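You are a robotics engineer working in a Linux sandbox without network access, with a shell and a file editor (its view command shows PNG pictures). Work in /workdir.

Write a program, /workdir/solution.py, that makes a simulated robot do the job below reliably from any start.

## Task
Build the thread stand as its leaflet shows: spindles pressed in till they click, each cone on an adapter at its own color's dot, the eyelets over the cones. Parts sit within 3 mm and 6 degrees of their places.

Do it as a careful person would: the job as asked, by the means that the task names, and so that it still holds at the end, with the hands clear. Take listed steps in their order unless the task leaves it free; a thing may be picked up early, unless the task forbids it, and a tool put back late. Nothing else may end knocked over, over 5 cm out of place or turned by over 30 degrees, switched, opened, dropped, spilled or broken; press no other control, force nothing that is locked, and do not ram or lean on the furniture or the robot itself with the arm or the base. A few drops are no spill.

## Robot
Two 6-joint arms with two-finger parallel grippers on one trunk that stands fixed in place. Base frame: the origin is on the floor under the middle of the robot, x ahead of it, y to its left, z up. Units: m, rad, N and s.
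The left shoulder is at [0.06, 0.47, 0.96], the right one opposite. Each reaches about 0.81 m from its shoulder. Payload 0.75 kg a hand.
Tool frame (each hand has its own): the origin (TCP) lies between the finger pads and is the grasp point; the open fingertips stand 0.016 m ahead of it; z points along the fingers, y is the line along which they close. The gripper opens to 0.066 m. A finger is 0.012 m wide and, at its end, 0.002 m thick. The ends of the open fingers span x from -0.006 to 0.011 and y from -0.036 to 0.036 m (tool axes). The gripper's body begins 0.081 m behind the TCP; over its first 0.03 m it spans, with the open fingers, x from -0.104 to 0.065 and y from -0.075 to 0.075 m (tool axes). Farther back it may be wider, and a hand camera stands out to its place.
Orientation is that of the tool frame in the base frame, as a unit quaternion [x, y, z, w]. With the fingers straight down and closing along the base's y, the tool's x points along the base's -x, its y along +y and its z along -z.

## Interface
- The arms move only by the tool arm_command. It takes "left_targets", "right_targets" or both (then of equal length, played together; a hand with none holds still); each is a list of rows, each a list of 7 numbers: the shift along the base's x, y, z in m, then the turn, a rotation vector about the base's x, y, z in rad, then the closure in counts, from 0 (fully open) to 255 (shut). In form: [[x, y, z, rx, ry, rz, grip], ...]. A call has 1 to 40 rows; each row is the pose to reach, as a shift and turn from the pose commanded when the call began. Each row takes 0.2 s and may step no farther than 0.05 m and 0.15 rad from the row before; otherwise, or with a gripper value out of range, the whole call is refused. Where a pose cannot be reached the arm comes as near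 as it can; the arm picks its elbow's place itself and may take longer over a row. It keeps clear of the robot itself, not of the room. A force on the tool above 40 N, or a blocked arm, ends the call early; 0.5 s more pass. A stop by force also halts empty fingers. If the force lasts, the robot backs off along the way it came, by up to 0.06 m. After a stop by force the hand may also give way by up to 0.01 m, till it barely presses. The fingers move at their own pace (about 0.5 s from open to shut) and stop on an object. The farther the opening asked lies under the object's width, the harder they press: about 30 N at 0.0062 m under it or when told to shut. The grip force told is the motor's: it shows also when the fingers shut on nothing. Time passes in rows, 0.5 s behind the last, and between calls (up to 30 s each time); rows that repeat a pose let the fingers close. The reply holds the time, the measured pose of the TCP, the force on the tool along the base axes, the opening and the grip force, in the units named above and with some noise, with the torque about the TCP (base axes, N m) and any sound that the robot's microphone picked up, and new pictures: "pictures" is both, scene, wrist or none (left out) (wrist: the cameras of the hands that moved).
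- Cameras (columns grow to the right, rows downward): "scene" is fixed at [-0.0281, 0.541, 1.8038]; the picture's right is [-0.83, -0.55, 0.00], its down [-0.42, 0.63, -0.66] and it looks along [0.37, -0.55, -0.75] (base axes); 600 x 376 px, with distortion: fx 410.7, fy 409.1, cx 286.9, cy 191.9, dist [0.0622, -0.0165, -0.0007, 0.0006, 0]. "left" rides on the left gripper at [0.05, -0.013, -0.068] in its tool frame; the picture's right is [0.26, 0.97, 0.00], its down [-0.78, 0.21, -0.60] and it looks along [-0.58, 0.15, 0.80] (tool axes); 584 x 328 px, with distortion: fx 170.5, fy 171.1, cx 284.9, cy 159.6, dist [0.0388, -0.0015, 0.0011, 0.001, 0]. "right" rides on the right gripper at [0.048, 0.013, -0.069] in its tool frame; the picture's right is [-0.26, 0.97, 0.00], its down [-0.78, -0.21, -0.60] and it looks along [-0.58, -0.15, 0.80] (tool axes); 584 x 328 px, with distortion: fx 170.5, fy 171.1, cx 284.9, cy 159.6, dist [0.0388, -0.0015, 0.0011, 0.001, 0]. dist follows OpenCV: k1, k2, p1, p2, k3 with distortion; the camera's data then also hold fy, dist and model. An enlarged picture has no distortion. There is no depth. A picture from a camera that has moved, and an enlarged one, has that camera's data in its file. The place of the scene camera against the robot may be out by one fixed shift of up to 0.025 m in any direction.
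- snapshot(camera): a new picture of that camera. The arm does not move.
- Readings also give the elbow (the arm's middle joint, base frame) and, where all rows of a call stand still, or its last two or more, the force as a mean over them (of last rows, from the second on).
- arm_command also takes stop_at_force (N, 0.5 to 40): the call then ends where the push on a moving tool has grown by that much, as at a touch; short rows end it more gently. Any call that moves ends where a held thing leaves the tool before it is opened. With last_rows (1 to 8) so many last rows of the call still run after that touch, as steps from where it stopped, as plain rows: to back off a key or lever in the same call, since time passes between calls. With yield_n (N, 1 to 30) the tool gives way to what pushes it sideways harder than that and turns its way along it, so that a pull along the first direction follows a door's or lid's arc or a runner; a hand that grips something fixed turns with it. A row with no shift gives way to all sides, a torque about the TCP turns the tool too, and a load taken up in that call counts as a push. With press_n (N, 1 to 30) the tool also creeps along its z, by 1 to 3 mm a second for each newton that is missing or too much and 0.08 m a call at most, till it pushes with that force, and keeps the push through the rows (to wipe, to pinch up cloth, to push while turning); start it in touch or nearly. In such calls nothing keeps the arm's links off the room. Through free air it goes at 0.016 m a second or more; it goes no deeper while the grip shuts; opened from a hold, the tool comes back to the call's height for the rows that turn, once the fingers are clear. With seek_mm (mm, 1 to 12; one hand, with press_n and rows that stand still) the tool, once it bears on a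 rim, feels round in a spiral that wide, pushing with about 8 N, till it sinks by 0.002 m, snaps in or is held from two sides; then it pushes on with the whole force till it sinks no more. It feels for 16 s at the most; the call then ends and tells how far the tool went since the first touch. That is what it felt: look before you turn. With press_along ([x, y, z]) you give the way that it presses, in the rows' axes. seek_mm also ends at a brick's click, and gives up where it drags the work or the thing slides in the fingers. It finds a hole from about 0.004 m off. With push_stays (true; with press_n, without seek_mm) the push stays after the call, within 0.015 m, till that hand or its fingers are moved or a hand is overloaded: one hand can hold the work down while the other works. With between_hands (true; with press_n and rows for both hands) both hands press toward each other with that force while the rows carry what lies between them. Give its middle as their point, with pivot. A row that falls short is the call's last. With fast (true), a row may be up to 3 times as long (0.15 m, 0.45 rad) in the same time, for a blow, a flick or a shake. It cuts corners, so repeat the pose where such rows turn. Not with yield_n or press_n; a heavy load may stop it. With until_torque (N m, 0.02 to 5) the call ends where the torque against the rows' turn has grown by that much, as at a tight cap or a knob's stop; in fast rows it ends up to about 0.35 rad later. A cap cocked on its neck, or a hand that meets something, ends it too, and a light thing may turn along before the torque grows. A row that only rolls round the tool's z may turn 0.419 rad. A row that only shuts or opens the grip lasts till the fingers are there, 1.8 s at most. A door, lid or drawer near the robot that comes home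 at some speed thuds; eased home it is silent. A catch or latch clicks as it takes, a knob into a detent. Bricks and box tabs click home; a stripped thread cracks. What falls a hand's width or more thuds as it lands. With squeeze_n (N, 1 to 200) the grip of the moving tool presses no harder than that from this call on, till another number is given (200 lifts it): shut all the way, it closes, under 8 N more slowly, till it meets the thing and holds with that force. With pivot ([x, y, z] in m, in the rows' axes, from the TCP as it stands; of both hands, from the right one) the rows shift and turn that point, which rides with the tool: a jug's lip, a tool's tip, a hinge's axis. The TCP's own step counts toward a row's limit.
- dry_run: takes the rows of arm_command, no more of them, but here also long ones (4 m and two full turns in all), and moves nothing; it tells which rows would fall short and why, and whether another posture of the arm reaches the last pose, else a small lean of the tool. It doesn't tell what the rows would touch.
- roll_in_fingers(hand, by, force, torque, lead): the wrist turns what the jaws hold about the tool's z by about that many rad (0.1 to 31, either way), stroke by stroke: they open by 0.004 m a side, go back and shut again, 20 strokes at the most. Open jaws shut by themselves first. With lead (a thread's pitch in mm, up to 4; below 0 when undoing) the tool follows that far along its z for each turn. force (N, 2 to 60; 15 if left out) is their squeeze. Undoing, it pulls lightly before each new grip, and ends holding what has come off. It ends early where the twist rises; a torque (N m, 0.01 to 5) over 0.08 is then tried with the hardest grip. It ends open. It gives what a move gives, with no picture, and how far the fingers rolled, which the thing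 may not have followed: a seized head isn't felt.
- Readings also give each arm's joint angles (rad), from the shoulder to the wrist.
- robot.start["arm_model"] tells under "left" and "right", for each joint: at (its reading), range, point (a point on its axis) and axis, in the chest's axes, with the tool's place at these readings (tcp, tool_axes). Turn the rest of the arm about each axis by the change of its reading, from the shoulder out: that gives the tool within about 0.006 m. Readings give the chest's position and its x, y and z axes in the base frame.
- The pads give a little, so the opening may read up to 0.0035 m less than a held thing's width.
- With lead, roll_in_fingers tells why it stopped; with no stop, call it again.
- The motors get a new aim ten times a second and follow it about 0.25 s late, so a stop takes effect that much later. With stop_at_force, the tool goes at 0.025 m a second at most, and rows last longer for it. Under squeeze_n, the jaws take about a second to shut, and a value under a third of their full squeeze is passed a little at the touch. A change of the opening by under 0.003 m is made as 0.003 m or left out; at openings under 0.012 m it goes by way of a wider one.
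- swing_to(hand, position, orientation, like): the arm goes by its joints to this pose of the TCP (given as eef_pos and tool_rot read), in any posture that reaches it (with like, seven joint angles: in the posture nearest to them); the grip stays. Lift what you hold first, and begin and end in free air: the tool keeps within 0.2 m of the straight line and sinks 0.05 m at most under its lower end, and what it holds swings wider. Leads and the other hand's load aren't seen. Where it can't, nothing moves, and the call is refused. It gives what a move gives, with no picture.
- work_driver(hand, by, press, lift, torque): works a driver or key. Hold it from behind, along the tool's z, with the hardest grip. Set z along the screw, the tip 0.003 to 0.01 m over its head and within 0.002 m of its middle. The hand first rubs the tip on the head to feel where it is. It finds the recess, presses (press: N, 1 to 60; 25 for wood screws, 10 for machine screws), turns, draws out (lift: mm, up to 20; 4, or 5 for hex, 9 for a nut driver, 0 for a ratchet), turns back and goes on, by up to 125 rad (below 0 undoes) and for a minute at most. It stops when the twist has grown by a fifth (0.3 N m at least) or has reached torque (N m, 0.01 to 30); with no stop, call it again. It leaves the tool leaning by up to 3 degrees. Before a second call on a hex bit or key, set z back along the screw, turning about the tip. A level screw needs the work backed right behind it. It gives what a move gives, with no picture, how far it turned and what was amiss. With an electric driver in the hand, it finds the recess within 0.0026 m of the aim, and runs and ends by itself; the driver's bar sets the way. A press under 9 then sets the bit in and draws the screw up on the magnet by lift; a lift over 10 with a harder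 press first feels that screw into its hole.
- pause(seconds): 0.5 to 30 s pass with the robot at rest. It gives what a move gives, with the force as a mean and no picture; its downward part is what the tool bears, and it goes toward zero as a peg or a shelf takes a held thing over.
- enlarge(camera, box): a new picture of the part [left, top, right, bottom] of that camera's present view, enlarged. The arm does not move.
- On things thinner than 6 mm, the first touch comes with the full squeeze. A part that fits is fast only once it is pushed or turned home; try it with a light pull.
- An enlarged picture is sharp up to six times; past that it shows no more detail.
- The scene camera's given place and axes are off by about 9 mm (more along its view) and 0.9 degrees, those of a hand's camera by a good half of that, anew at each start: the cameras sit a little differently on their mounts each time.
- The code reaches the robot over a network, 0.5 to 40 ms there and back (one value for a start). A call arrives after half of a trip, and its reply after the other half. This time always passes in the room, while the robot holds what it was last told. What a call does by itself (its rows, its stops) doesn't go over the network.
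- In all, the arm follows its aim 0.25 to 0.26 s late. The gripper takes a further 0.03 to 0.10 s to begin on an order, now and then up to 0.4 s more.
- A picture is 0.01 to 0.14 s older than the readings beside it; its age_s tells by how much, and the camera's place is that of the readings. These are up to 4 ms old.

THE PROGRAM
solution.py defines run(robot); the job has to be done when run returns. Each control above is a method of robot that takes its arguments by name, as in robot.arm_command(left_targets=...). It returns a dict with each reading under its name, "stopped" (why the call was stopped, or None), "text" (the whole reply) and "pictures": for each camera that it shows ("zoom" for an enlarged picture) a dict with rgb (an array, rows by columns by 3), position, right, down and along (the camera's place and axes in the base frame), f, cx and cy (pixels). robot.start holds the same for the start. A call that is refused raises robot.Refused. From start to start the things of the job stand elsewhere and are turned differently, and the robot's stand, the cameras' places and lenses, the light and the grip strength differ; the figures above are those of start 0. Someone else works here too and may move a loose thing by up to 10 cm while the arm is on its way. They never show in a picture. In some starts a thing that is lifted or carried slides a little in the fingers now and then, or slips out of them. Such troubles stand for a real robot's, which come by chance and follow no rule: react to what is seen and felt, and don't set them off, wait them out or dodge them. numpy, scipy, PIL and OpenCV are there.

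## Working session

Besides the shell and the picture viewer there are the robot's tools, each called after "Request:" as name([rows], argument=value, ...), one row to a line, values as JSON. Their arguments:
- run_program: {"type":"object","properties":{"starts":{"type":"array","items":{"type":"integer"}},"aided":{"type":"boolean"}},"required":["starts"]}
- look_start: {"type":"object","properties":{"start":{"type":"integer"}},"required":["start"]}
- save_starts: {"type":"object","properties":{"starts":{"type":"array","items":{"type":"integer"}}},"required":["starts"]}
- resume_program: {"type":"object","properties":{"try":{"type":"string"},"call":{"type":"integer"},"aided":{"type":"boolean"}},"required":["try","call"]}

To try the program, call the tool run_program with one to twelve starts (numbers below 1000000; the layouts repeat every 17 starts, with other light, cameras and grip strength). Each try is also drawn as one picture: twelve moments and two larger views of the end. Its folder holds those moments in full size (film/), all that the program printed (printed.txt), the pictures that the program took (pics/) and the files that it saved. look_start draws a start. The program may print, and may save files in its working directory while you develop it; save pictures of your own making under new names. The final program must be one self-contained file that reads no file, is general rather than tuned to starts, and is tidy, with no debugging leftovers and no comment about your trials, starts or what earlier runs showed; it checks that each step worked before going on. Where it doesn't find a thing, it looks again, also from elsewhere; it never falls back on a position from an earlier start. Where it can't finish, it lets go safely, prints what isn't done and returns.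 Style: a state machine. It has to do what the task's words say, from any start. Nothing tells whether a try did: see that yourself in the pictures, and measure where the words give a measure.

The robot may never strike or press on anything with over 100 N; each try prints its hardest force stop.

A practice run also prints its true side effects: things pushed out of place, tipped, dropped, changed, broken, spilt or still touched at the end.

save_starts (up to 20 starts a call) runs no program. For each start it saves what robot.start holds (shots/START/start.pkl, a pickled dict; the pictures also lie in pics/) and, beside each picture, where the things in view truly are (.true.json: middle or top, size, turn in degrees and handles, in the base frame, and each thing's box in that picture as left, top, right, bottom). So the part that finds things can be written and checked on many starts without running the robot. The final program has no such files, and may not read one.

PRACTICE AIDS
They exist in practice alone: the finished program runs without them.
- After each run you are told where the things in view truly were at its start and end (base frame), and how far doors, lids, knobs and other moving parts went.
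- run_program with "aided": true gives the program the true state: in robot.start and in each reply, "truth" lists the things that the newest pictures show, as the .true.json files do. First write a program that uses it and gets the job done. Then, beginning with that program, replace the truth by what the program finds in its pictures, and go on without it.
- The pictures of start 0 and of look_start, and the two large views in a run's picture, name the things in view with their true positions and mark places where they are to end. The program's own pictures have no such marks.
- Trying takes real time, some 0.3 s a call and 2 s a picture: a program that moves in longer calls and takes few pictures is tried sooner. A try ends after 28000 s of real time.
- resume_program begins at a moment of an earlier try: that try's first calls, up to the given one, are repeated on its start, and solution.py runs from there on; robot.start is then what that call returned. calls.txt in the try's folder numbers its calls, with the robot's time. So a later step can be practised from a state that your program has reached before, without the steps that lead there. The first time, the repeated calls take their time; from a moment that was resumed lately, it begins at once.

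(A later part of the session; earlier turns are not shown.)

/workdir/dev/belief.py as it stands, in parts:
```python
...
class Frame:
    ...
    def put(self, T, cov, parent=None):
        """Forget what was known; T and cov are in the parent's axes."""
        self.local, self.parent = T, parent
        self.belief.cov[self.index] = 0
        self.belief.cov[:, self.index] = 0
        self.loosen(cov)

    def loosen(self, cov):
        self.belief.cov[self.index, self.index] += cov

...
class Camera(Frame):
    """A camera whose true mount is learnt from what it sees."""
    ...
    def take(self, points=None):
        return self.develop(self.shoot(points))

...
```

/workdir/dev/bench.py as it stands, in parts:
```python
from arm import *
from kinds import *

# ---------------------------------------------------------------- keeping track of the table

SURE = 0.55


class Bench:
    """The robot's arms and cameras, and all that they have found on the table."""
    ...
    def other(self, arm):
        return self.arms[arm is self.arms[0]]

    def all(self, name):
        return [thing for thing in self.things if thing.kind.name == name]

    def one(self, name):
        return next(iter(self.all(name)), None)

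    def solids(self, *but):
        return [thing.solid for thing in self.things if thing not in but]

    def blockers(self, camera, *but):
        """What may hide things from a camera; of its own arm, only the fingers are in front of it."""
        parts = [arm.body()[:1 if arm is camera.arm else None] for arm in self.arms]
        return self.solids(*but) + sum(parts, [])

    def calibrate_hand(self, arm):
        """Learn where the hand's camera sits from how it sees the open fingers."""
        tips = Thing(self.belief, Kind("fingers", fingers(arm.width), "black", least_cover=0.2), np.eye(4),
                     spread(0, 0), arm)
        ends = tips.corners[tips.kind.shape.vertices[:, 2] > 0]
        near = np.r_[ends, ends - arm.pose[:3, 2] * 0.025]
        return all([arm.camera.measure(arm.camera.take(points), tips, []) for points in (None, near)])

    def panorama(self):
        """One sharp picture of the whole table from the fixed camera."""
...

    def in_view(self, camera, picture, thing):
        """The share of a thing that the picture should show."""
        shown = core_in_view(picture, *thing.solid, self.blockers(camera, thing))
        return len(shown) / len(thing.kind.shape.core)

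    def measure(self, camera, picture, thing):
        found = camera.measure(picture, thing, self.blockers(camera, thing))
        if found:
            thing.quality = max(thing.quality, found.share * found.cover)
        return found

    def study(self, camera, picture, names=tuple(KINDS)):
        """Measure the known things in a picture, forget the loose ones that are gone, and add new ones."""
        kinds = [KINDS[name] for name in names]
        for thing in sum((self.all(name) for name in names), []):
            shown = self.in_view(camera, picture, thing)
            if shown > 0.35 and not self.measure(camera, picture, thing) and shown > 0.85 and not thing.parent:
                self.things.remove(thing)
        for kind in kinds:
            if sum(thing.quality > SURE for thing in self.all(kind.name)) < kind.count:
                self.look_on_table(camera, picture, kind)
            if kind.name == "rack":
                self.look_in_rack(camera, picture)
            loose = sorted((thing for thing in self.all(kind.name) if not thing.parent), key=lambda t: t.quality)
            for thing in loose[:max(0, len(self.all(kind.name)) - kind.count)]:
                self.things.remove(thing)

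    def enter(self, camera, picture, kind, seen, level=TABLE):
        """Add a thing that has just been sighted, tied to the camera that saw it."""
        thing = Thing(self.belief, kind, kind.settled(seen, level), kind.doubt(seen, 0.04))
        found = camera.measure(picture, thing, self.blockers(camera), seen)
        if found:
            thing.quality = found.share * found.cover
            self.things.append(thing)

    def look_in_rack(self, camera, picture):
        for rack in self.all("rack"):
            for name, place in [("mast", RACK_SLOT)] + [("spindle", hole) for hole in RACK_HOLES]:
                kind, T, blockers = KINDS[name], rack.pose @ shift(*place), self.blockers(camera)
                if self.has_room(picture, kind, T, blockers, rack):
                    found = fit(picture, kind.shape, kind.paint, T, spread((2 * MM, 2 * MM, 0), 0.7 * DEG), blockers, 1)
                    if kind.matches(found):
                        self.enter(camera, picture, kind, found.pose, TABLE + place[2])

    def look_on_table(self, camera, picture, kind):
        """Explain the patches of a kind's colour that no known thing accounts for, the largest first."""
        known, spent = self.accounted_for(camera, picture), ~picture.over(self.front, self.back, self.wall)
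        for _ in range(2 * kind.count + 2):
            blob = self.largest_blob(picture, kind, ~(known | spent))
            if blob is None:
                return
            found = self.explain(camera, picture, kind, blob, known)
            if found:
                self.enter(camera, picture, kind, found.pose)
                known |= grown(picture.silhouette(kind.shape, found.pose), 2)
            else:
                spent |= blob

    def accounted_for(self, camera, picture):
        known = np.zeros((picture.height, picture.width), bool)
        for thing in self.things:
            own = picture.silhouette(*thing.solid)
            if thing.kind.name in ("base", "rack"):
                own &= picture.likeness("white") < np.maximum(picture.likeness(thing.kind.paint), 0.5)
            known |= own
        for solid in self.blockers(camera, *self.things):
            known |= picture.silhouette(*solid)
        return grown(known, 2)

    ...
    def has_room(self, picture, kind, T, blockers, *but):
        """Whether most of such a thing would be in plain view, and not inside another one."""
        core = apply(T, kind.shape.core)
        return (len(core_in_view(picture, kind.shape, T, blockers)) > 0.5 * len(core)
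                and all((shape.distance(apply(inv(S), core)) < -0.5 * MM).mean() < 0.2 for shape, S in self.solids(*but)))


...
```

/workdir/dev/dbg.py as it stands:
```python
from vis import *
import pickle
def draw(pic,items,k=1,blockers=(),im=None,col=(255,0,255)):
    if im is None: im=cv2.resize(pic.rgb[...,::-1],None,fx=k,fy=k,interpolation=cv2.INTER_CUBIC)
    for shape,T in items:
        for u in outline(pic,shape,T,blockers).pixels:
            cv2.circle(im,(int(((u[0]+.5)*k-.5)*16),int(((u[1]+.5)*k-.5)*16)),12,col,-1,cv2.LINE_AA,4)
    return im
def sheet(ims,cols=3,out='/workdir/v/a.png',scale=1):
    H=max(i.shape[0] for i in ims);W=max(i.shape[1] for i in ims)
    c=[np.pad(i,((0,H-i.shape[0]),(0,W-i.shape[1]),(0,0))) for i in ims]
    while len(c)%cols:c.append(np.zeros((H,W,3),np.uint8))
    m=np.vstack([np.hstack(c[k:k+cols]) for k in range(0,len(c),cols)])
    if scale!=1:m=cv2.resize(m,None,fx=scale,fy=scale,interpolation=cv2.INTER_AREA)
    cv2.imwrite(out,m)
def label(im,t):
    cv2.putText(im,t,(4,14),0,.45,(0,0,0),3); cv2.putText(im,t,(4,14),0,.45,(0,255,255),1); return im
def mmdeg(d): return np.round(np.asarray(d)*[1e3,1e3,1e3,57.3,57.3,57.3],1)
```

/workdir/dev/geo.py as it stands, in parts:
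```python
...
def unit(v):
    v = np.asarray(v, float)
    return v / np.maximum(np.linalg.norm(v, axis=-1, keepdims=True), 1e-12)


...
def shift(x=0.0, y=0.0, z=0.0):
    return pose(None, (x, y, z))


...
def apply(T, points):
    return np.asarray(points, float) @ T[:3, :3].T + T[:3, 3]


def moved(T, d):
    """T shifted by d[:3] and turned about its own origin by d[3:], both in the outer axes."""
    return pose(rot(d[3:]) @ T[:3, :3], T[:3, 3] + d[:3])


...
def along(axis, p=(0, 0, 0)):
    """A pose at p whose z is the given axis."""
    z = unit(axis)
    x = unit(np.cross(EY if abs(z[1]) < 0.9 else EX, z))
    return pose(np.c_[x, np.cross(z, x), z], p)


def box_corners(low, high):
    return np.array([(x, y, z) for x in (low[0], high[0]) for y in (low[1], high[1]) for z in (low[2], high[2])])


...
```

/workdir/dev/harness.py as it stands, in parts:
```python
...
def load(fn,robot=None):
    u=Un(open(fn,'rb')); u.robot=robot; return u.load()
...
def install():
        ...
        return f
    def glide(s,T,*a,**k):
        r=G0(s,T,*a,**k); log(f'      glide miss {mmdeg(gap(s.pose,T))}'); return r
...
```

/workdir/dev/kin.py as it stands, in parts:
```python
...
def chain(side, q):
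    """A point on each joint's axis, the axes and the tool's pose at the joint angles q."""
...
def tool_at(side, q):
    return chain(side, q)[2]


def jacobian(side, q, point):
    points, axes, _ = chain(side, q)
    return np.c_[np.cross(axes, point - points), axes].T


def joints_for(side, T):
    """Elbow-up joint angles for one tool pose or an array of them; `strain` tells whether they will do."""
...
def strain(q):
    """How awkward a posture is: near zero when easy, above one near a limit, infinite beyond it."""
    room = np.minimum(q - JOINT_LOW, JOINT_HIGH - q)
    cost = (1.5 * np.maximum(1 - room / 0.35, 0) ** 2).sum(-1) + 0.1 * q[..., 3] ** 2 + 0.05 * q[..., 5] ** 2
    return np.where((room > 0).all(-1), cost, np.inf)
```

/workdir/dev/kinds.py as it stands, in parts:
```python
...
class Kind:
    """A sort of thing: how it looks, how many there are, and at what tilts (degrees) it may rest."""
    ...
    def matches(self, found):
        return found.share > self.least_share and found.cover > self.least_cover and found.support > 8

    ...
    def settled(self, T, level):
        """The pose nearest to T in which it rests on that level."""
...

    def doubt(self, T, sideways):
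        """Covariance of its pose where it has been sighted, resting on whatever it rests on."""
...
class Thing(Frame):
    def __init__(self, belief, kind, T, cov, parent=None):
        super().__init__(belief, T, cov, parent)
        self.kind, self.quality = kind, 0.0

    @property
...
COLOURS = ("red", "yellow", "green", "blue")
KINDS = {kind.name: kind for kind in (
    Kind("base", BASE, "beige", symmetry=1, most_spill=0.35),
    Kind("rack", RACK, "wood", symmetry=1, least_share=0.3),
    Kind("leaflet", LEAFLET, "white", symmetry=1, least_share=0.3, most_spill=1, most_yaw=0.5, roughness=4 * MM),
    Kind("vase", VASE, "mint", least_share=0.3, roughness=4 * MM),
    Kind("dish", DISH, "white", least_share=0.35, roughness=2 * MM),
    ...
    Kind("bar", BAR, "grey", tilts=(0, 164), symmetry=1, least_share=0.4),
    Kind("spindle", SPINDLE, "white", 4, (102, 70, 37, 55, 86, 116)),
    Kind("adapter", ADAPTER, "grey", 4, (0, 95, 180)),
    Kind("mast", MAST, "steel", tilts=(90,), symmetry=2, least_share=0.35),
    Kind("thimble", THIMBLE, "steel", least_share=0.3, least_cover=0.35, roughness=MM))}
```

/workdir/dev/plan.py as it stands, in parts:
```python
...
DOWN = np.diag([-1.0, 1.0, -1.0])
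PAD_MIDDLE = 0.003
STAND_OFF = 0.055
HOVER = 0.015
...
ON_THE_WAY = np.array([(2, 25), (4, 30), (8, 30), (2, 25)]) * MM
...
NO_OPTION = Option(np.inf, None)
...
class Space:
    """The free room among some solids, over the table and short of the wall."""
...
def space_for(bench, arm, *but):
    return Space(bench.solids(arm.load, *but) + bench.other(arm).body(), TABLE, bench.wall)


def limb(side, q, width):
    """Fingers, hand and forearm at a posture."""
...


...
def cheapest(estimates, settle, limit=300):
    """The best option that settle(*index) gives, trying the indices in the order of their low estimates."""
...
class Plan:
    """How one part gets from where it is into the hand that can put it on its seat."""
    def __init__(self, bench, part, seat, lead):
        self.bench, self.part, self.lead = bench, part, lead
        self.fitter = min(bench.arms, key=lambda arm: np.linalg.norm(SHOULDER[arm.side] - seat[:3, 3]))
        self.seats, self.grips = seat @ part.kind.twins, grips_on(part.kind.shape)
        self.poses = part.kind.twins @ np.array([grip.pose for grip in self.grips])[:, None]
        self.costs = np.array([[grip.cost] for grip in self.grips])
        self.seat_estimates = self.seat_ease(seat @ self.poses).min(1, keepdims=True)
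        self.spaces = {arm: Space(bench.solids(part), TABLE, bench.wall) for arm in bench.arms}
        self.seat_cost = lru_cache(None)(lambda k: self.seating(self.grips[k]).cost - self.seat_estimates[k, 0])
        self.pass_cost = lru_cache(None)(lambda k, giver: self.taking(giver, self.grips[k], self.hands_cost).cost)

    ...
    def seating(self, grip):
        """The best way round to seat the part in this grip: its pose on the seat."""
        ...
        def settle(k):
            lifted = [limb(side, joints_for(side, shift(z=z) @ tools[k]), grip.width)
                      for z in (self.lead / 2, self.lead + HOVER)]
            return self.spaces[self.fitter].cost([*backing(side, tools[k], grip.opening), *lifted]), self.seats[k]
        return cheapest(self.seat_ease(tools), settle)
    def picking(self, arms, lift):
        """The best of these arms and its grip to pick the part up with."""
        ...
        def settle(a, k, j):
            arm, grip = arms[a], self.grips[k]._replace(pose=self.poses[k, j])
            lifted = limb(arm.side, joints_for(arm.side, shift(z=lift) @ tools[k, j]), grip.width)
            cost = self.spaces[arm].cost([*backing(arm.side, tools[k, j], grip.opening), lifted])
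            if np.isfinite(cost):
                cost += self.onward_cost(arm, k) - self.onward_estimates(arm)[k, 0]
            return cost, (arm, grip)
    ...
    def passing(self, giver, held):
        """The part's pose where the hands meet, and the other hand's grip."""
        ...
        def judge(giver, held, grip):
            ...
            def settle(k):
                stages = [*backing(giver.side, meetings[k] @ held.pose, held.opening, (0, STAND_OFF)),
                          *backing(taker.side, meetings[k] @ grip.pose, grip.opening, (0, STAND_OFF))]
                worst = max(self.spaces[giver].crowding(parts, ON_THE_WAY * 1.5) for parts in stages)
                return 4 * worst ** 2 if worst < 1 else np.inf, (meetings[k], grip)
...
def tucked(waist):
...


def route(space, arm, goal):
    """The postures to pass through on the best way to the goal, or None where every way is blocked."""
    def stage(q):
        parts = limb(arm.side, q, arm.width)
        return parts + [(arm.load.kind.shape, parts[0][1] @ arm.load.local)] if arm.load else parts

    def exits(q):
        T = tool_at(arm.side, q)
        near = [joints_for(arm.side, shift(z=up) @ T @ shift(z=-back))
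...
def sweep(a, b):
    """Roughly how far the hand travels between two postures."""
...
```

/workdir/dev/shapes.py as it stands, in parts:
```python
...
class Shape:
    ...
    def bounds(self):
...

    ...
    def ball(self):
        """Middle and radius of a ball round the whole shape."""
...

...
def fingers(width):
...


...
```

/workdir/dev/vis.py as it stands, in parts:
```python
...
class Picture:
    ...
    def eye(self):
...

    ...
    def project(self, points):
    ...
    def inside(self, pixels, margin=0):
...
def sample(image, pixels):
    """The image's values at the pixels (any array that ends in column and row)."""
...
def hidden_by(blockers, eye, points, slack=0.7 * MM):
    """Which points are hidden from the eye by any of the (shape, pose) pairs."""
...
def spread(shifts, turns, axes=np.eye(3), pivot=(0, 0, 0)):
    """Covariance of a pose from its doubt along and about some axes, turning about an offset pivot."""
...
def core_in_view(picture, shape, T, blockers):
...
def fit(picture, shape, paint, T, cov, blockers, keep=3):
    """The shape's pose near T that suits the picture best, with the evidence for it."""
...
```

```bash
cd /workdir/dev && cat > arm.py <<'EOF'
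from belief import *

# ---------------------------------------------------------------- arms

STIFFNESS = np.array([110, 250, 235, 50, 80, 12])
# How far each joint gives to gravity for each metre that upper arm, forearm and hand reach out from it.
DROOP = np.array([(0, 52, 0, 0, 0, 0), (0, 37, 29, 0, 0, 0), (0, 11, 17, 43, 27, 0)]) * 1e-3
# How far each joint trails its aim when it bears no load.
FRICTION = np.array([5.2, 1.7, 2.6, 2.4, 0.8, 3.9]) * 1e-3
OFFSET_DOUBT = np.array([1.3, 1.1, 1.6, 2.8, 2.2, 3.3]) * DEG
OFFSET_DRIFT = np.array([0.15, 0.2, 0.25, 0.5, 0.5, 0.5]) * DEG
COUNTS_PER_M = 3876


class Arm(Frame):
    """The true tool frame of one arm: its readings, corrected by learnt joint offsets."""

    def __init__(self, belief, robot, side):
        self.robot, self.side, self.offset = robot, side, np.zeros(6)
        self.read(robot.start)
        reach = jacobian(side, self.joints, self.reading[:3, 3])[:3] / (9 * MM)
        super().__init__(belief, np.eye(4), np.linalg.inv(np.diag(OFFSET_DOUBT ** -2) + reach.T @ reach))
        self.heading = np.zeros(6)
        self.aim = self.aim_for(self.posture)
        self.closure, self.load, self.grip, self.clicked = 0, None, None, False
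        self.camera = Camera(belief, robot, side, self)

    def read(self, reply):
        key = self.side + "_"
        self.reading = pose(Rotation.from_quat(reply[key + "tool_rot"]).as_matrix(), reply[key + "eef_pos"])
        self.width, self.force = reply[key + "grip_width"], np.array(reply[key + "force"])

    def nudge(self, d):
        self.offset = self.offset + d

    @property
    def joints(self):
        return joints_for(self.side, self.reading)

    @property
    def posture(self):
        return self.joints + self.offset

    @property
    def pose(self):
        return tool_at(self.side, self.posture)

    def slope(self, point):
        J = np.zeros((6, len(self.belief.cov)))
        J[:, self.index] = jacobian(self.side, self.posture, point)
        return J

    def body(self, q=None):
        """The (shape, pose) pairs of hand and arm, as they are or at a posture."""
        points, _, tool = chain(self.side, self.posture if q is None else q)
        links = [(LINK, along(points[k + 1] - points[k], points[k])) for k in (1, 2)]
        return [(fingers(self.width), tool), (PALM[self.side], tool)] + links

    def slip_doubt(self):
        """Covariance of how the load may slide and swing between the pads in one carry."""
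        return spread((2 * MM, 0.6 * MM, 2 * MM), (1.5 * DEG, 4 * DEG, 1.5 * DEG), pivot=-self.load.local[:3, 3])

    def aim_for(self, q):
        """What to ask of the soft joints so that they come to the true posture q."""
        points, axes, tool = chain(self.side, q)
        links = np.diff(np.r_[points[1:4], [tool[:3, 3]]], axis=0)
        droop = (DROOP * (np.cross(links, EZ) @ axes.T)).sum(0)
        return q - self.offset + droop + self.heading * (FRICTION + np.abs(droop) / 2)

    def command(self, rows, **options):
        """Play rows with the present closure; tells whether they ran to their end."""
        before = self.joints
        rows = [[*map(float, row), self.closure] for row in rows]
        reply = self.robot.arm_command(**{self.side + "_targets": rows}, pictures="none", **options)
        self.read(reply)
        self.clicked |= any(line.startswith("heard") and ("snap" in line or "click" in line)
                            for line in reply["text"].splitlines())
        travelled = np.abs(self.joints - before).sum()
        self.loosen(np.diag(OFFSET_DRIFT ** 2) * (travelled + 0.02) / 2)
        if self.load:
            self.load.loosen(self.slip_doubt() * min(travelled + 0.02, 1))
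        if reply["stopped"] or options:
            self.heading = np.zeros(6)
            self.aim = self.joints if reply["stopped"] else self.aim_for(self.posture)
        return not reply["stopped"]

    def send(self, aims):
        aims = spaced(self.side, [self.aim, *aims], 0.045, 0.14)
        for k in range(0, len(aims), 40):
            start, self.aim = tool_at(self.side, self.aim), aims[k:k + 40][-1]
            if not self.command([gap(tool_at(self.side, q), start) for q in aims[k:k + 40]]):
                return False
        return True

    def follow(self, postures, free=True):
        """Go through closely spaced true postures; `free` says that they end with nothing touched."""
        aims, last = [], self.posture
        for q in postures:
            moves = np.abs(q - last) > 0.0008
            self.heading, last = np.where(moves, np.sign(q - last), self.heading), np.where(moves, q, last)
            aims.append(self.aim_for(q))
        arrived = self.send(aims)
        if free and arrived:
            self.aim = self.aim_for(self.posture)
        return arrived

    def glide(self, T, step=0.012, free=True):
        """Take the true tool to T in a straight line."""
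        return self.follow(line_of_postures(self.side, self.pose, T, step), free)

    def travel(self, way):
        return self.follow(spaced(self.side, way, 0.03, 0.1))

    def push(self, q, point, force):
        """Aim so far past the posture q that a point of the hand bears on what it touches with just this force."""
        J = jacobian(self.side, q, point)
        self.heading = np.sign(np.linalg.solve(J, np.r_[force, 0, 0, 0]))
        return self.send(np.linspace(self.aim, self.aim_for(q) + force @ J[:3] / STIFFNESS, 4)[1:])

    def relax(self):
        """Stop bearing on anything."""
        return self.push(self.posture, self.pose[:3, 3], np.zeros(3))

    def feel_for_hole(self):
        return self.command(np.zeros((3, 6)), press_n=8, seek_mm=4, press_along=[0, 0, -1])

    def open_to(self, width):
        self.closure = int(np.clip((OPEN - width) * COUNTS_PER_M, 0, 255))
        self.command(np.zeros((2, 6)))


def spaced(side, postures, shift_step, turn_step):
    """The postures after the first, with as many between them as keep the tool's steps within bounds."""
    out = []
    for a, b in zip(postures, postures[1:]):
        for n in range(1, 200):
            qs = np.linspace(a, b, n + 1)
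            tools = [tool_at(side, q) for q in qs]
            steps = np.array([gap(T, S) for T, S in zip(tools[1:], tools)]).reshape(-1, 2, 3)
            if (np.linalg.norm(steps, axis=2) < (shift_step, turn_step)).all():
                break
        out += list(qs[1:])
    return out


def line_of_postures(side, start, end, step):
    d = gap(end, start)
    n = int(max(np.linalg.norm(d[:3]), np.linalg.norm(d[3:]) * 0.2) / step) + 1
    return joints_for(side, np.array([moved(start, d * k / n) for k in range(1, n + 1)]))
EOF
grep -h "stopped in row" ../runs/016_start16/log.txt | cut -c1-700; cat paper.py s1.py
```

```text
#83 r 3 rows g255  F[-0.3  0.  -1.4] w9.6 stopped in row 3 (right hand): the force on the tool passed its limit at 43 N (the readings are from after the stop); the commanded pose is now the measured one stops so far: 1, the hardest at 43 N | stopped in row 3 (right hand): the force on the tool passed its limit at 43 N (the readings are from after the stop); the commanded pose is now the measured one
"""dry planning of the whole job on recorded surveys"""
import s1; from s1 import *
from plan import *
import plan
def surveyed(L):
    D=pickle.load(open(f'../data/{L}.pkl','rb')); b=Bench(Fake(D))
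    grid=np.array([(x,y,TABLE+.02) for x in np.arange(.3,.65,.03) for y in np.arange(-.68,.4,.03)])
    for a in b.arms:
        sg=1 if a.side=='left' else -1
        C=[np.array([w*sg,-.62,1.75,0,1.85,0]) for w in ((.3,.6,.9) if sg>0 else (0,-.3,-.6,-.9,-1.2))]
        a.reading=tool_at(a.side,C[int(np.argmin([hidden_by(a.body(q),b.overview.pose[:3,3],grid).sum() for q in C]))])
    c=b.overview; p=c.develop(D['log'][4][3]); b.find_table(p)
    b.study(c,c.develop(mosaic(D['log'][4][3],[D['log'][i][3] for i in (11,8,5,14,17)],REGION)))
    return D,b
def cached(L):
    fn=f'../data/sv{L}.pkl'
    if not os.path.exists(fn):
        D,b=surveyed(L); pickle.dump(([(t.kind.name,t.pose) for t in b.things],b.front,b.wall,D['start']),open(fn,'wb'))
    th,fr,wall,st=pickle.load(open(fn,'rb')); b=Bench(Fake({'start':st})); b.front,b.wall=fr,wall
    b.things=[Thing(b.belief,KINDS[n],T,spread(0,0)) for n,T in th]
    for a,w in zip(b.arms,(1.1,0)): a.reading=tool_at(a.side,tucked(w))
    return b
def desc(g,kind):
    z=g.pose[:3,2]; pt=apply(g.pose,(PAD_MIDDLE,0,.006))
    return f"h{pt[2]*1e3:.0f} w{g.width*1e3:.0f} l{np.sign(-g.pose[2,0]+1e-9)*angle(z,-EZ)/DEG:.0f} c{g.cost:.1f}"
def go(b,arm,T,log):
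    t=time.time(); q=joints_for(arm.side,T) if T.shape==(4,4) else T; r=route(space_for(b,arm),arm,q); arm.reading=tool_at(arm.side,q)
    log.append(f"r{len(r)-1 if r else 'FAIL'}"+(f'({time.time()-t:.0f}s)' if time.time()-t>2 else ''))
def paper(L):
    b=cached(L); base=b.one('base').pose; out=[f'== L{L}']
    jobs=[('spindle',shift(*h),PEG) for h in HOLES]+[('adapter',shift(*h)@shift(z=FLANGE),.06) for h in HOLES]+[(c+' cone',shift(*h)@shift(z=FLANGE),.06) for c,h in zip(COLOURS,HOLES)]+[('mast',shift(.0342,0,.018),.02),('bar',shift(.0342,0,.158),.018)]
    done=[]
    for name,S,lead in jobs:
        c=[t for t in b.all(name) if t not in done]
        if not c:
            t=Thing(b.belief,KINDS[name],base@S,spread(0,0)); b.things.append(t); done.append(t); out.append(f'{name}: unseen'); continue
        t0=time.time(); P=[Plan(b,t,base@S,lead) for t in c]; O=[p.picking(b.arms,.04) for p in P]; k=int(np.argmin([o.cost for o in O])); p,o,t=P[k],O[k],c[k]; log=[f'{name} tilt{angle(t.pose[:3,2],EZ)/DEG:.0f} {o.cost:.1f} {time.time()-t0:.0f}s']
        if o.choice:
            arm,g=o.choice; log.append(arm.side[0]+' '+desc(g,t.kind)); arm.width=g.opening; go(b,arm,t.pose@g.pose@shift(z=-STAND_OFF),log)
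            arm.reading=shift(z=.04)@t.pose@g.pose; arm.width=g.width; arm.load=t; t.put(inv(g.pose),spread(0,0),arm)
            for n in range(3):
                s=p.seating(g) if arm is p.fitter else NO_OPTION
                if s.choice is not None: break
                t0=time.time(); o=p.passing(arm,g)
                if not o.choice: log.append('PASS FAIL'); break
                M,g2=o.choice; tk=b.other(arm); log.append(f'| pass {o.cost:.1f} {time.time()-t0:.0f}s z{M[2,3]-TABLE:.2f} {desc(g2,t.kind)}'); go(b,arm,M@g.pose,log); tk.width=g2.opening; go(b,tk,M@g2.pose@shift(z=-STAND_OFF),log)
                tk.reading=M@g2.pose; tk.width=g2.width; arm.load=None; tk.load=t; t.put(inv(g2.pose),spread(0,0),tk); arm.reading=arm.reading@shift(z=-STAND_OFF); go(b,arm,tucked(1.1 if arm.side=='left' else 0),log); arm,g=tk,g2
            if s.choice is not None:
                log.append(f'| seat {s.cost:.1f} q{np.round(joints_for(arm.side,s.choice@g.pose),1)}'.replace('  ',' ')); go(b,arm,shift(z=lead+HOVER)@s.choice@g.pose,log); arm.reading=s.choice@g.pose@shift(z=-STAND_OFF)
            arm.load=None
        else: log.append('PICK FAIL')
        t.put(base@S,spread(0,0)); done.append(t); out.append(' '.join(log))
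    print('\n'.join(out),flush=True)
if __name__=='__main__':
    from multiprocessing import Pool
    with Pool(2) as P: P.map(paper,[int(a) for a in sys.argv[1:]] or range(17),1)
import os; os.environ['OMP_NUM_THREADS']=os.environ['OPENBLAS_NUM_THREADS']='1'
from dbg import *
from bench import *
import sys,time
cv2.setNumThreads(1)
np.set_printoptions(precision=2,suppress=True,linewidth=200)
class Fake:
    def __init__(s,D): s.start=D['start']
NAMES={'thread stand base':'base','cone adapter':'adapter','flat mast':'mast','thread guide bar':'bar','cone spindle':'spindle','spindle rack':'rack','flower vase':'vase','thread stand leaflet':'leaflet','pin dish':'dish','spool of red thread':'spool','thimble':'thimble'}
def compare(b,truth):
    tr=[(NAMES.get(t['name'],t['name'].replace(' thread','')),t) for t in truth]; tr=[t for t in tr if t[0] in KINDS]
    ref=[t for n,t in tr if n=='base'][0]; base=b.one('base')
    off=np.array(ref['centre'][:2])-base.middle[:2] if base else 0
    out=[];used=set();worst=0
    for n,t in tr:
        c=[(np.linalg.norm(x.middle[:2]+off-t['centre'][:2]),i,x) for i,x in enumerate(b.things) if x.kind.name==n]
        if not c or min(c)[0]>.025: out.append('MISS '+n+str(t['centre'][:2])); continue
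        d,i,x=min(c); used.add(i); tilt=angle(x.pose[:3,2],EZ)/DEG
        if abs(tilt-t['tilt'])>6: out.append(f"TILT {n} {tilt:.0f}/{t['tilt']}")
        if not x.kind.round and abs(wrap(yaw_of(x.pose)-(t['yaw']+90)*DEG))>4*DEG: out.append(f"YAW {n} {yaw_of(x.pose)/DEG:.0f}/{t['yaw']+90}")
        worst=max(worst,d)
    for i,x in enumerate(b.things):
        if i not in used and (sum(n==x.kind.name for n,_ in tr)>=x.kind.count): out.append(f'FALSE {x.kind.name} {x.middle[:2]} q{x.quality:.2f}')
    for n,k in KINDS.items():
        if len(b.all(n))<k.count and not any(o.startswith('MISS '+n) for o in out): out.append('short '+n)
    return f'off {np.round(off*1e3)} worst {worst*1e3:.0f} '+'; '.join(out)
def show(b,cam,p):
    p.pose=cam.pose; im=None
    for t in b.things: im=draw(p,[t.solid],blockers=b.blockers(cam,t),im=im)
    return im if im is not None else p.rgb[...,::-1].copy()
REGION=np.array([(x,y,TABLE+z) for x,z in ((.28,0),(.62,.2),(.82,.27),(.85,0)) for y in (-.72,.42)])
import bench as BM
WHY=os.environ.get('WHY','').split(',')
def explain(self,camera,picture,kind,blob,known):
    if kind.name in WHY:
        bl=self.blockers(camera); G=self.guesses(picture,kind,blob,known)
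        print(kind.name,'blob',blob.sum(),np.argwhere(blob).mean(0)[::-1],'guesses',len(G))
        for T in G:
            f=fit(picture,kind.shape,kind.paint,T,kind.doubt(T,0.002+0.06*kind.shape.ball[1]+2*kind.roughness)+camera.level_doubt(T[:3,3]),bl,2)
            print(f'   {T[:2,3]*1e3} yaw {yaw_of(T)/DEG:.0f} room {self.has_room(picture,kind,T,bl)} spill {spill(picture,kind,T):.2f} -> {f.pose[:2,3]*1e3} yaw {yaw_of(f.pose)/DEG:.0f} tilt {angle(f.pose[:3,2],EZ)/DEG:.0f} sh {f.share:.2f} cov {f.cover:.2f} sup {f.support:.0f} spill {spill(picture,kind,f.pose):.2f}')
    return E0(self,camera,picture,kind,blob,known)
E0=Bench.explain; Bench.explain=explain
def one(L,verbose=False):
    D=pickle.load(open(f'../data/{L}.pkl','rb')); b=Bench(Fake(D)); t0=time.time()
    grid=np.array([(x,y,TABLE+.02) for x in np.arange(.3,.65,.03) for y in np.arange(-.68,.4,.03)])
    for a in b.arms:
        sg=1 if a.side=='left' else -1
        C=[np.array([w*sg,-.62,1.75,0,1.85,0]) for w in ((.3,.6,.9) if sg>0 else (0,-.3,-.6,-.9,-1.2))]
        a.reading=tool_at(a.side,C[int(np.argmin([hidden_by(a.body(q),b.overview.pose[:3,3],grid).sum() for q in C]))])
    c=b.overview; p=c.develop(D['log'][4][3]); b.find_table(p)
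    p=c.develop(mosaic(D['log'][4][3],[D['log'][i][3] for i in (11,8,5,14,17)],REGION)); b.study(c,p); ims=[label(show(b,c,p),f'L{L}')]
    print(L,f'{time.time()-t0:.0f}s front {b.front:.3f} back {b.back:.3f} wall {b.wall:.3f}',compare(b,D['truth']),flush=True)
    if verbose: print([f'{t.kind.name} {t.quality:.2f}' for t in b.things])
    return ims
if __name__=='__main__':
    from multiprocessing import Pool
    Ls=[int(a) for a in sys.argv[1:]] or range(17)
    with Pool(2) as P: R=P.starmap(one,[(L,len(Ls)<4) for L in Ls],1)
    if len(Ls)<=4: sheet(sum(R,[]),2,scale=.8)
```

```bash
cd /workdir/dev && python - <<'EOF'
s=open('kinds.py').read()
s=s.replace('''        self.kind, self.quality = kind, 0.0
''','''        self.kind, self.quality, self.misses = kind, 0.0, 0

    @property
    def present(self):
        """Whether it, and whatever it sits on, was there at the last look."""
        return not self.misses and (not isinstance(self.parent, Thing) or self.parent.present)
''')
open('kinds.py','w').write(s)
s=open('bench.py').read()
old=s[s.index('    def all(self'):s.index('    def calibrate_hand')]
new='''    def all(self, name):
        return [thing for thing in self.things if thing.kind.name == name and thing.present]

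    def one(self, name):
        return next(iter(self.all(name)), None)

    def loose(self, name):
        return [thing for thing in self.all(name) if not thing.parent]

    def obstacles(self, *but):
        """The solids to keep clear of, those that may have gone included."""
        return [thing.solid for thing in self.things if thing not in but]

    def solids(self, *but):
        return [thing.solid for thing in self.things if thing.present and thing not in but]

'''
new+=old[old.index('    def blockers'):]
s=s.replace(old,new)
old=s[s.index('    def in_view('):s.index('    def look_in_rack')]
new='''    def in_view(self, camera, picture, thing):
        """The share of a thing that the picture should show, unless it is too small there to tell."""
        shape, T = thing.solid
        if shape.ball[1] * picture.f[0] < 12 * np.linalg.norm(thing.middle - picture.eye):
            return 0.0
        return len(core_in_view(picture, shape, T, self.blockers(camera, thing))) / len(shape.core)

    def measure(self, camera, picture, thing):
        found = camera.measure(picture, thing, self.blockers(camera, thing))
        if found:
            thing.quality, thing.misses = max(thing.quality, found.share * found.cover), 0
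        return found

    def review(self, camera, picture, things):
        """Measure those that the picture should show, and count a miss for a loose one that is plainly not there."""
        for thing in list(things):
            shown = self.in_view(camera, picture, thing)
            if shown > 0.35 and not self.measure(camera, picture, thing) and shown > 0.7 and not thing.parent:
                self.miss(thing)

    def miss(self, thing):
        thing.quality, thing.misses = 0.0, thing.misses + 1
        if thing.misses > 3 and thing.kind.name != "base":
            self.things.remove(thing)

    def study(self, camera, picture, names=tuple(KINDS)):
        """Measure the known things in a picture, and look in it for those of these kinds that are not known surely."""
        self.review(camera, picture, sorted(self.things, key=lambda thing: -thing.quality * thing.kind.shape.ball[1]))
        for kind in (kind for kind in KINDS.values() if kind.name in names):
            if kind.name in RACKED:
                self.look_in_rack(camera, picture, kind)
            if sum(thing.quality > SURE or bool(thing.parent) for thing in self.all(kind.name)) < kind.count:
                self.look_on_table(camera, picture, kind)

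    def enter(self, camera, picture, kind, seen, level=TABLE):
        """Add a thing that has just been sighted; where that makes one too many, the least sure one gives way."""
        thing = Thing(self.belief, kind, kind.settled(seen, level), kind.doubt(seen, 0.04))
        found = camera.measure(picture, thing, self.blockers(camera), seen)
        if found:
            thing.quality = found.share * found.cover
            self.things.append(thing)
            alike = [other for other in self.things if other.kind is kind]
            if len(alike) > kind.count:
                self.replace(min((other for other in alike if not other.parent), key=lambda t: t.quality), thing)

    def replace(self, old, new):
        self.things.remove(old)
        for thing in self.things:
            if thing.parent is old:
                thing.parent = new

'''
s=s.replace(old,new)
old=s[s.index('    def look_in_rack'):s.index('    def look_on_table')]
new='''    def look_in_rack(self, camera, picture, kind):
        for rack in self.all("rack"):
            for place in RACKED[kind.name]:
                T, blockers = rack.pose @ shift(*place), self.blockers(camera)
                if self.has_room(picture, kind, T, blockers, rack):
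                    found = fit(picture, kind.shape, kind.paint, T, spread((2 * MM, 2 * MM, 0), 0.7 * DEG), blockers, 1)
                    if kind.matches(found):
                        self.enter(camera, picture, kind, found.pose, TABLE + place[2])

'''
s=s.replace(old,new)
s=s.replace('''SURE = 0.55
''','''SURE = 0.55
RACKED = {"mast": [RACK_SLOT], "spindle": RACK_HOLES}
''')
s=s.replace('''        for thing in self.things:
            own = picture''','''        for thing in (thing for thing in self.things if thing.present):
            own = picture''')
s=s.replace('''    def accounted_for(''','''    def dot_colours(self, camera, picture):
        """The colours of the base's dots in the order of its holes, or None unless the picture leaves no doubt."""
        base = self.one("base")
        dots = apply(base.pose, DOTS)
        pixels = picture.project(dots)
        shown = picture.inside(pixels, 3) & ~hidden_by(self.blockers(camera, base), picture.eye, dots)
        likeness = np.array([sample(picture.likeness(colour), pixels)[0 if pixels.ndim == 0 else slice(None)]
                             for colour in COLOURS]).reshape(4, 4) * shown
        order = max(permutations(range(4)), key=lambda order: likeness[order, range(4)].sum())
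        return [COLOURS[k] for k in order] if (likeness[order, range(4)] > 0.15).sum() >= 3 else None

    def accounted_for(''')
s=s.replace('''        likeness = np.array([sample(picture.likeness(colour), pixels)[0 if pixels.ndim == 0 else slice(None)]
                             for colour in COLOURS]).reshape(4, 4) * shown
''','''        likeness = np.array([sample(picture.likeness(colour), pixels) for colour in COLOURS]) * shown
''')
s=s.replace("from kinds import *\n","from kinds import *\nfrom itertools import permutations\n")
open('bench.py','w').write(s)
s=open('kinds.py').read()
s=s.replace('''    Kind("spindle", SPINDLE, "white", 4, (102, 70, 37, 55, 86, 116)),
    Kind("adapter", ADAPTER, "grey", 4, (0, 95, 180)),
    Kind("mast", MAST, "steel", tilts=(90,), symmetry=2, least_share=0.35),
''','''    Kind("mast", MAST, "steel", tilts=(90,), symmetry=2, least_share=0.35),
    Kind("spindle", SPINDLE, "white", 4, (102, 70, 37, 55, 86, 116)),
    Kind("adapter", ADAPTER, "grey", 4, (0, 95, 180)),
''')
open('kinds.py','w').write(s)
s=open('plan.py').read()
s=s.replace("Space(bench.solids(arm.load, *but) +","Space(bench.obstacles(arm.load, *but) +")
s=s.replace("        self.spaces = {arm: Space(bench.solids(part), TABLE, bench.wall) for arm in bench.arms}\n","        self.space = Space(bench.obstacles(part), TABLE, bench.wall)\n")
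s=s.replace("self.spaces[self.fitter]","self.space").replace("self.spaces[arm]","self.space").replace("self.spaces[giver]","self.space")
open('plan.py','w').write(s)
EOF
cat > job.py <<'EOF'
from plan import *
from enum import Enum, auto

# ---------------------------------------------------------------- the job

LIFT = 0.04
TRIES_PER_STEP = 7
LOOKOUTS = [(0.45, y, TABLE) for y in (-0.2, 0.15, -0.5, 0.0, -0.35, 0.3, -0.65)]


class State(Enum):
    SURVEY = auto()
    NEXT_STEP = auto()
    PICK = auto()
    HAND_OVER = auto()
    LINE_UP = auto()
    PRESS_HOME = auto()
    CHECK_SEAT = auto()
    RECOVER = auto()
    FINISH = auto()
    END = auto()


class Setback(Exception):
    """A move did not do what it was meant to."""


@dataclass(eq=False)
class Step:
    """One part to fit: on which earlier step's part, where on it, how far it slides on, and with what pushes (N)."""
    name: str
    host: "Step"
    seat: np.ndarray
    lead: float
    pushes: tuple
    part: Thing = None
    tries: int = 0

    @property
    def clicks(self):
        return self.name == "spindle"


def leaflet_steps(colours):
    spindles = [Step("spindle", None, shift(*hole), PEG, (10, 15, 20, 24, 28, 31)) for hole in HOLES]
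    adapters = [Step("adapter", spindle, shift(z=FLANGE), SPINDLE_TOP - FLANGE, (4,)) for spindle in spindles]
    cones = [Step(colour + " cone", spindle, shift(z=FLANGE), SPINDLE_TOP - FLANGE, (4,))
             for colour, spindle in zip(colours, spindles)]
    mast = Step("mast", None, shift(*SOCKET_MOUTH) @ shift(z=-0.02), 0.02, (8,))
    bar = Step("bar", mast, shift(z=MAST_SHOULDER), MAST_TOP - MAST_SHOULDER, (6,))
    return spindles + adapters + cones + [mast, bar]


class Builder:
    def __init__(self, robot):
        self.bench, self.state = Bench(robot), State.SURVEY
        self.steps, self.step, self.part, self.twist = [], None, None, np.eye(4)

    def advance(self):
        try:
            self.state = getattr(self, self.state.name.lower())()
        except Setback as setback:
            print(f"{self.state.name.lower()}: {setback}")
            self.state = State.RECOVER

    # ---- states

    def survey(self):
        bench = self.bench
        for arm in bench.arms:
            bench.calibrate_hand(arm)
            arm.travel([arm.posture, self.rest_posture(arm)])
        bench.study(bench.overview, bench.panorama())
        left, right = bench.arms
        if bench.one("rack"):
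            self.look_down_on(left, bench.one("rack").middle)
            self.park(left)
        colours = bench.dot_colours(right.camera, self.look_down_on(right, bench.one("base").middle))
        print(colours)
        self.steps = leaflet_steps(colours)
        return State.NEXT_STEP

    def next_step(self):
        self.step = next((step for step in self.steps if not step.part), None)
        return State.PICK if self.step else State.FINISH

    def pick(self):
        bench = self.bench
        options = [(self.plan(part).picking(bench.arms, LIFT), part) for part in bench.loose(self.step.name)]
        option, self.part = min(options, key=lambda o: o[0].cost, default=(NO_OPTION, None))
        if not option.choice:
            raise Setback(f"no {self.step.name} can be reached")
        arm, grip = option.choice
        self.park(bench.other(arm))
        self.take_hold(arm, grip)
        self.glide(arm, shift(z=LIFT) @ arm.pose)
        self.check_hold(arm)
        return self.onward(arm)

    def hand_over(self):
        giver = self.part.parent
        taker = self.bench.other(giver)
        option = self.plan(self.part).passing(giver, giver.grip)
        if not option.choice:
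            raise Setback("no way to hand it over")
        meeting, grip = option.choice
        self.park(taker)
        self.go(giver, meeting @ giver.grip.pose)
        self.check_hold(giver)
        self.take_hold(taker, grip)
        self.let_go(giver)
        self.park(giver)
        self.check_hold(taker)
        return self.onward(taker)

    def line_up(self):
        arm, lead = self.part.parent, self.step.lead
        self.twist = inv(self.target) @ self.plan(self.part).seating(arm.grip).choice
        self.go(arm, self.tool_over_seat(lead + HOVER))
        self.check_hold(arm)
        self.sight(arm, self.bench.overview)
        for attempt in range(5):
            self.sight(arm, arm.camera)
            self.glide(arm, self.tool_over_seat(lead + 4 * MM), 0.004)
            self.sight(arm, arm.camera)
            self.glide(arm, self.tool_over_seat(lead - 7 * MM), 0.003, free=False)
            print(self.step.name, "peck", mmdeg(gap(self.part.pose, self.target @ self.twist @ shift(z=lead))))
            if self.height > lead - 3 * MM and attempt:
                arm.feel_for_hole()
                print(self.step.name, "felt", mmdeg(gap(self.part.pose, self.target @ self.twist @ shift(z=lead))))
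            if self.height < lead - 3 * MM:
                return State.PRESS_HOME
            arm.relax()
            self.glide(arm, self.tool_over_seat(lead + 8 * MM), 0.004)
        raise Setback(f"the {self.step.name} does not go on")

    def press_home(self):
        arm, step = self.part.parent, self.step
        arm.clicked = False
        self.glide(arm, self.tool_over_seat(0.0), 0.006, free=False)
        posture = arm.posture
        for force in step.pushes:
            if not arm.clicked and not arm.push(posture, self.target[:3, 3], -EZ * force):
                break
            print(step.name, force, arm.force, arm.clicked, mmdeg(gap(self.part.pose, self.target @ self.twist)))
            if arm.clicked:
                break
        arm.relax()
        self.part.put(step.seat @ self.twist, spread((0.4 * MM, 0.4 * MM, 4 * MM), 1.5 * DEG), self.host)
        self.let_go(arm)
        return State.CHECK_SEAT

    def check_seat(self):
        arm = self.bench.arms[1]
        self.sight(arm, arm.camera)
        print(self.step.name, "seated", mmdeg(gap(self.part.local, self.step.seat @ self.twist)))
        self.step.part = self.part
        return State.NEXT_STEP

    def recover(self):
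        return State.END

    def finish(self):
        for arm in self.bench.arms:
            self.park(arm)
        return State.END

    # ---- where the part is to go

    @property
    def host(self):
        return self.step.host.part if self.step.host else self.bench.one("base")

    @property
    def target(self):
        return self.host.pose @ self.step.seat

    @property
    def height(self):
        return (inv(self.target) @ self.part.pose)[2, 3]

    def tool_over_seat(self, height):
        return self.target @ self.twist @ shift(z=height) @ inv(self.part.local)

    def plan(self, part):
        return Plan(self.bench, part, self.target, self.step.lead)

    def onward(self, arm):
        plan = self.plan(self.part)
        return State.LINE_UP if arm is plan.fitter and plan.seating(arm.grip).choice is not None else State.HAND_OVER

    # ---- moves

    def go(self, arm, goal):
        """Travel to a tool pose or a posture, round whatever is in the way."""
        goal = joints_for(arm.side, goal) if goal.ndim == 2 else goal
        way = route(space_for(self.bench, arm), arm, goal) if np.isfinite(strain(goal)) else None
        if way is None:
            raise Setback(f"no free way for the {arm.side} hand")
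        if not arm.travel(way):
            raise Setback(f"the {arm.side} hand was stopped on its way")

    def glide(self, arm, goal, step=0.012, free=True):
        if not arm.glide(goal, step, free):
            raise Setback(f"the {arm.side} hand was stopped")

    def rest_posture(self, arm):
        """The tucked posture that hides least of the table from the fixed camera."""
        table = np.array([(x, y, TABLE) for x in np.arange(0.3, 0.7, 0.04) for y in np.arange(-0.68, 0.42, 0.04)])
        postures = [tucked(waist) for waist in ((0.9, 0.6, 1.2, 1.5) if arm.side == "left" else (0.0, 0.3, 0.6))]
        eye = self.bench.overview.pose[:3, 3]
        return min(postures, key=lambda q: hidden_by(arm.body(q), eye, table, 0.02).sum())

    def park(self, arm):
        rest = self.rest_posture(arm)
        if sweep(arm.posture, rest) > 0.05:
            self.go(arm, rest)

    def look_down_on(self, arm, point, names=tuple(KINDS)):
        """Study the table round a point with the hand's camera, from well above."""
        self.go(arm, lookout(space_for(self.bench, arm), arm, point))
        picture = arm.camera.take(box_corners(point - (0.1, 0.17, 0), point + (0.1, 0.17, 0)))
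        self.bench.study(arm.camera, picture, names)
        return picture

    def take_hold(self, arm, grip):
        bench, part = self.bench, self.part
        self.go(arm, part.pose @ grip.pose @ shift(z=-STAND_OFF))
        arm.open_to(grip.opening)
        picture = arm.camera.take()
        bench.review(arm.camera, picture, [thing for thing in bench.things if thing is not part and thing.kind.roughness < MM])
        if not bench.measure(arm.camera, picture, part):
            raise Setback(f"the {part.kind.name} is not where it was")
        self.glide(arm, part.pose @ grip.pose @ shift(z=-0.024))
        if not bench.measure(arm.camera, arm.camera.take(part.corners), part):
            raise Setback(f"the {part.kind.name} is not where it was")
        self.glide(arm, part.pose @ grip.pose, 0.006)
        held = inv(arm.pose) @ part.pose
        arm.open_to(0)
        if not -4.5 * MM < arm.width - grip.width < 2 * MM:
            raise Setback(f"the fingers closed to {arm.width / MM:.1f} mm")
        held[:3, 3] -= EY * apply(held @ grip.pose, (PAD_MIDDLE, 0, 0.006))[1]
        part.put(held, spread(0, 0), arm)
        arm.load, arm.grip = part, grip
        part.loosen(arm.slip_doubt())

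    def check_hold(self, arm):
        part = arm.load
        if not self.bench.measure(arm.camera, arm.camera.take(part.corners), part):
            part.loosen(9 * arm.slip_doubt())
            if not self.bench.measure(arm.camera, arm.camera.take(), part):
                raise Setback(f"the {part.kind.name} is not in the hand")
        arm.grip = arm.grip._replace(pose=inv(part.local))

    def let_go(self, arm):
        arm.load = None
        arm.open_to(arm.grip.opening)
        self.glide(arm, arm.pose @ shift(z=-STAND_OFF))

    def sight(self, arm, camera):
        """Measure the part and what it goes on in one picture."""
        bench, mouth = self.bench, apply(self.target, EZ * self.step.lead)
        picture = camera.take(np.r_[self.part.corners, box_corners(mouth - (0.04, 0.05, 0), mouth + (0.04, 0.05, 0))])
        for thing in dict.fromkeys((bench.one("base"), self.host, self.part)):
            if bench.in_view(camera, picture, thing) > 0.1:
                bench.measure(camera, picture, thing)


def run(robot):
    builder = Builder(robot)
    while builder.state is not State.END:
        builder.advance()

from dbg import mmdeg
EOF
python - <<'EOF'
s=open('/workdir/dev/plan.py').read()
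s=s.replace('''def route(space''','''def lookout(space, arm, point):
    """An easy posture from which the hand's camera looks down on a point, past the open fingers."""
    facing = np.arctan2(*(point - SHOULDER[arm.side])[1::-1])
    eye, gaze = arm.camera.local[:3, 3], unit((-0.3, 0, 1))
    views = [(pose(rot(EZ * facing * share) @ rot(-EY * lean * DEG) @ DOWN, point) @ shift(*-(eye + gaze * distance)),
              (lean / 40) ** 2 + 8 * (distance - 0.27))
             for share in (0.3, 0.65, 1) for lean in range(-30, 50, 10) for distance in (0.27, 0.33, 0.39)]
    postures = joints_for(arm.side, np.array([T for T, _ in views]))

    def settle(k):
        crowding = space.crowding(limb(arm.side, postures[k], arm.width), ON_THE_WAY * 2)
        return 4 * crowding ** 2 if crowding < 1 else np.inf, postures[k]
    return cheapest(strain(postures) + [cost for _, cost in views], settle).choice


def route(space''')
open('/workdir/dev/plan.py','w').write(s)
s=open('/workdir/dev/harness.py').read()
s=s.replace("|\\\\w+ joints allow)","|\\\\w+ joints allow|stopped in row)")
s=s.replace("def glide(s,T,*a,**k):","def glide(s,T,*a,**k):")
open('/workdir/dev/harness.py','w').write(s)
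EOF
cat > ../solution.py <<'EOF'
import sys; sys.path.insert(0,'/workdir/dev')
import harness
def run(robot): harness.run(robot)
EOF
python s1.py 0 5 7 16 9 12
```

```text
0 19s front 0.341 back 0.859 wall -0.673 off [ 4. -9.] worst 21 MISS mast[0.414, -0.01]; MISS spindle[0.481, 0.269]; MISS spindle[0.511, 0.154]; MISS spindle[0.441, 0.099]; MISS spindle[0.427, 0.042]; MISS rack[0.442, 0.104]; FALSE mast [0.47 0.08] q0.28; FALSE spindle [0.45 0.02] q0.62; short dish; short thimble
5 19s front 0.396 back 0.896 wall -0.683 off [ 8. 17.] worst 10 
7 16s front 0.353 back 0.860 wall -0.677 off [8. 8.] worst 4 MISS thimble[0.59, 0.03]
16 19s front 0.322 back 0.839 wall -0.692 off [-5. -2.] worst 4 MISS leaflet[0.694, -0.24]
9 19s front 0.403 back 0.901 wall -0.604 off [-6.  1.] worst 4 
12 18s front 0.421 back 0.938 wall -0.733 off [ -8. -17.] worst 13 MISS thimble[0.64, -0.02]
```

```bash
cd /workdir && cat solution.py && ls runs | tail -3
```

```text
import sys; sys.path.insert(0,'/workdir/dev')
import harness
def run(robot): harness.run(robot)
015_start5
016_start16
017_start16
```

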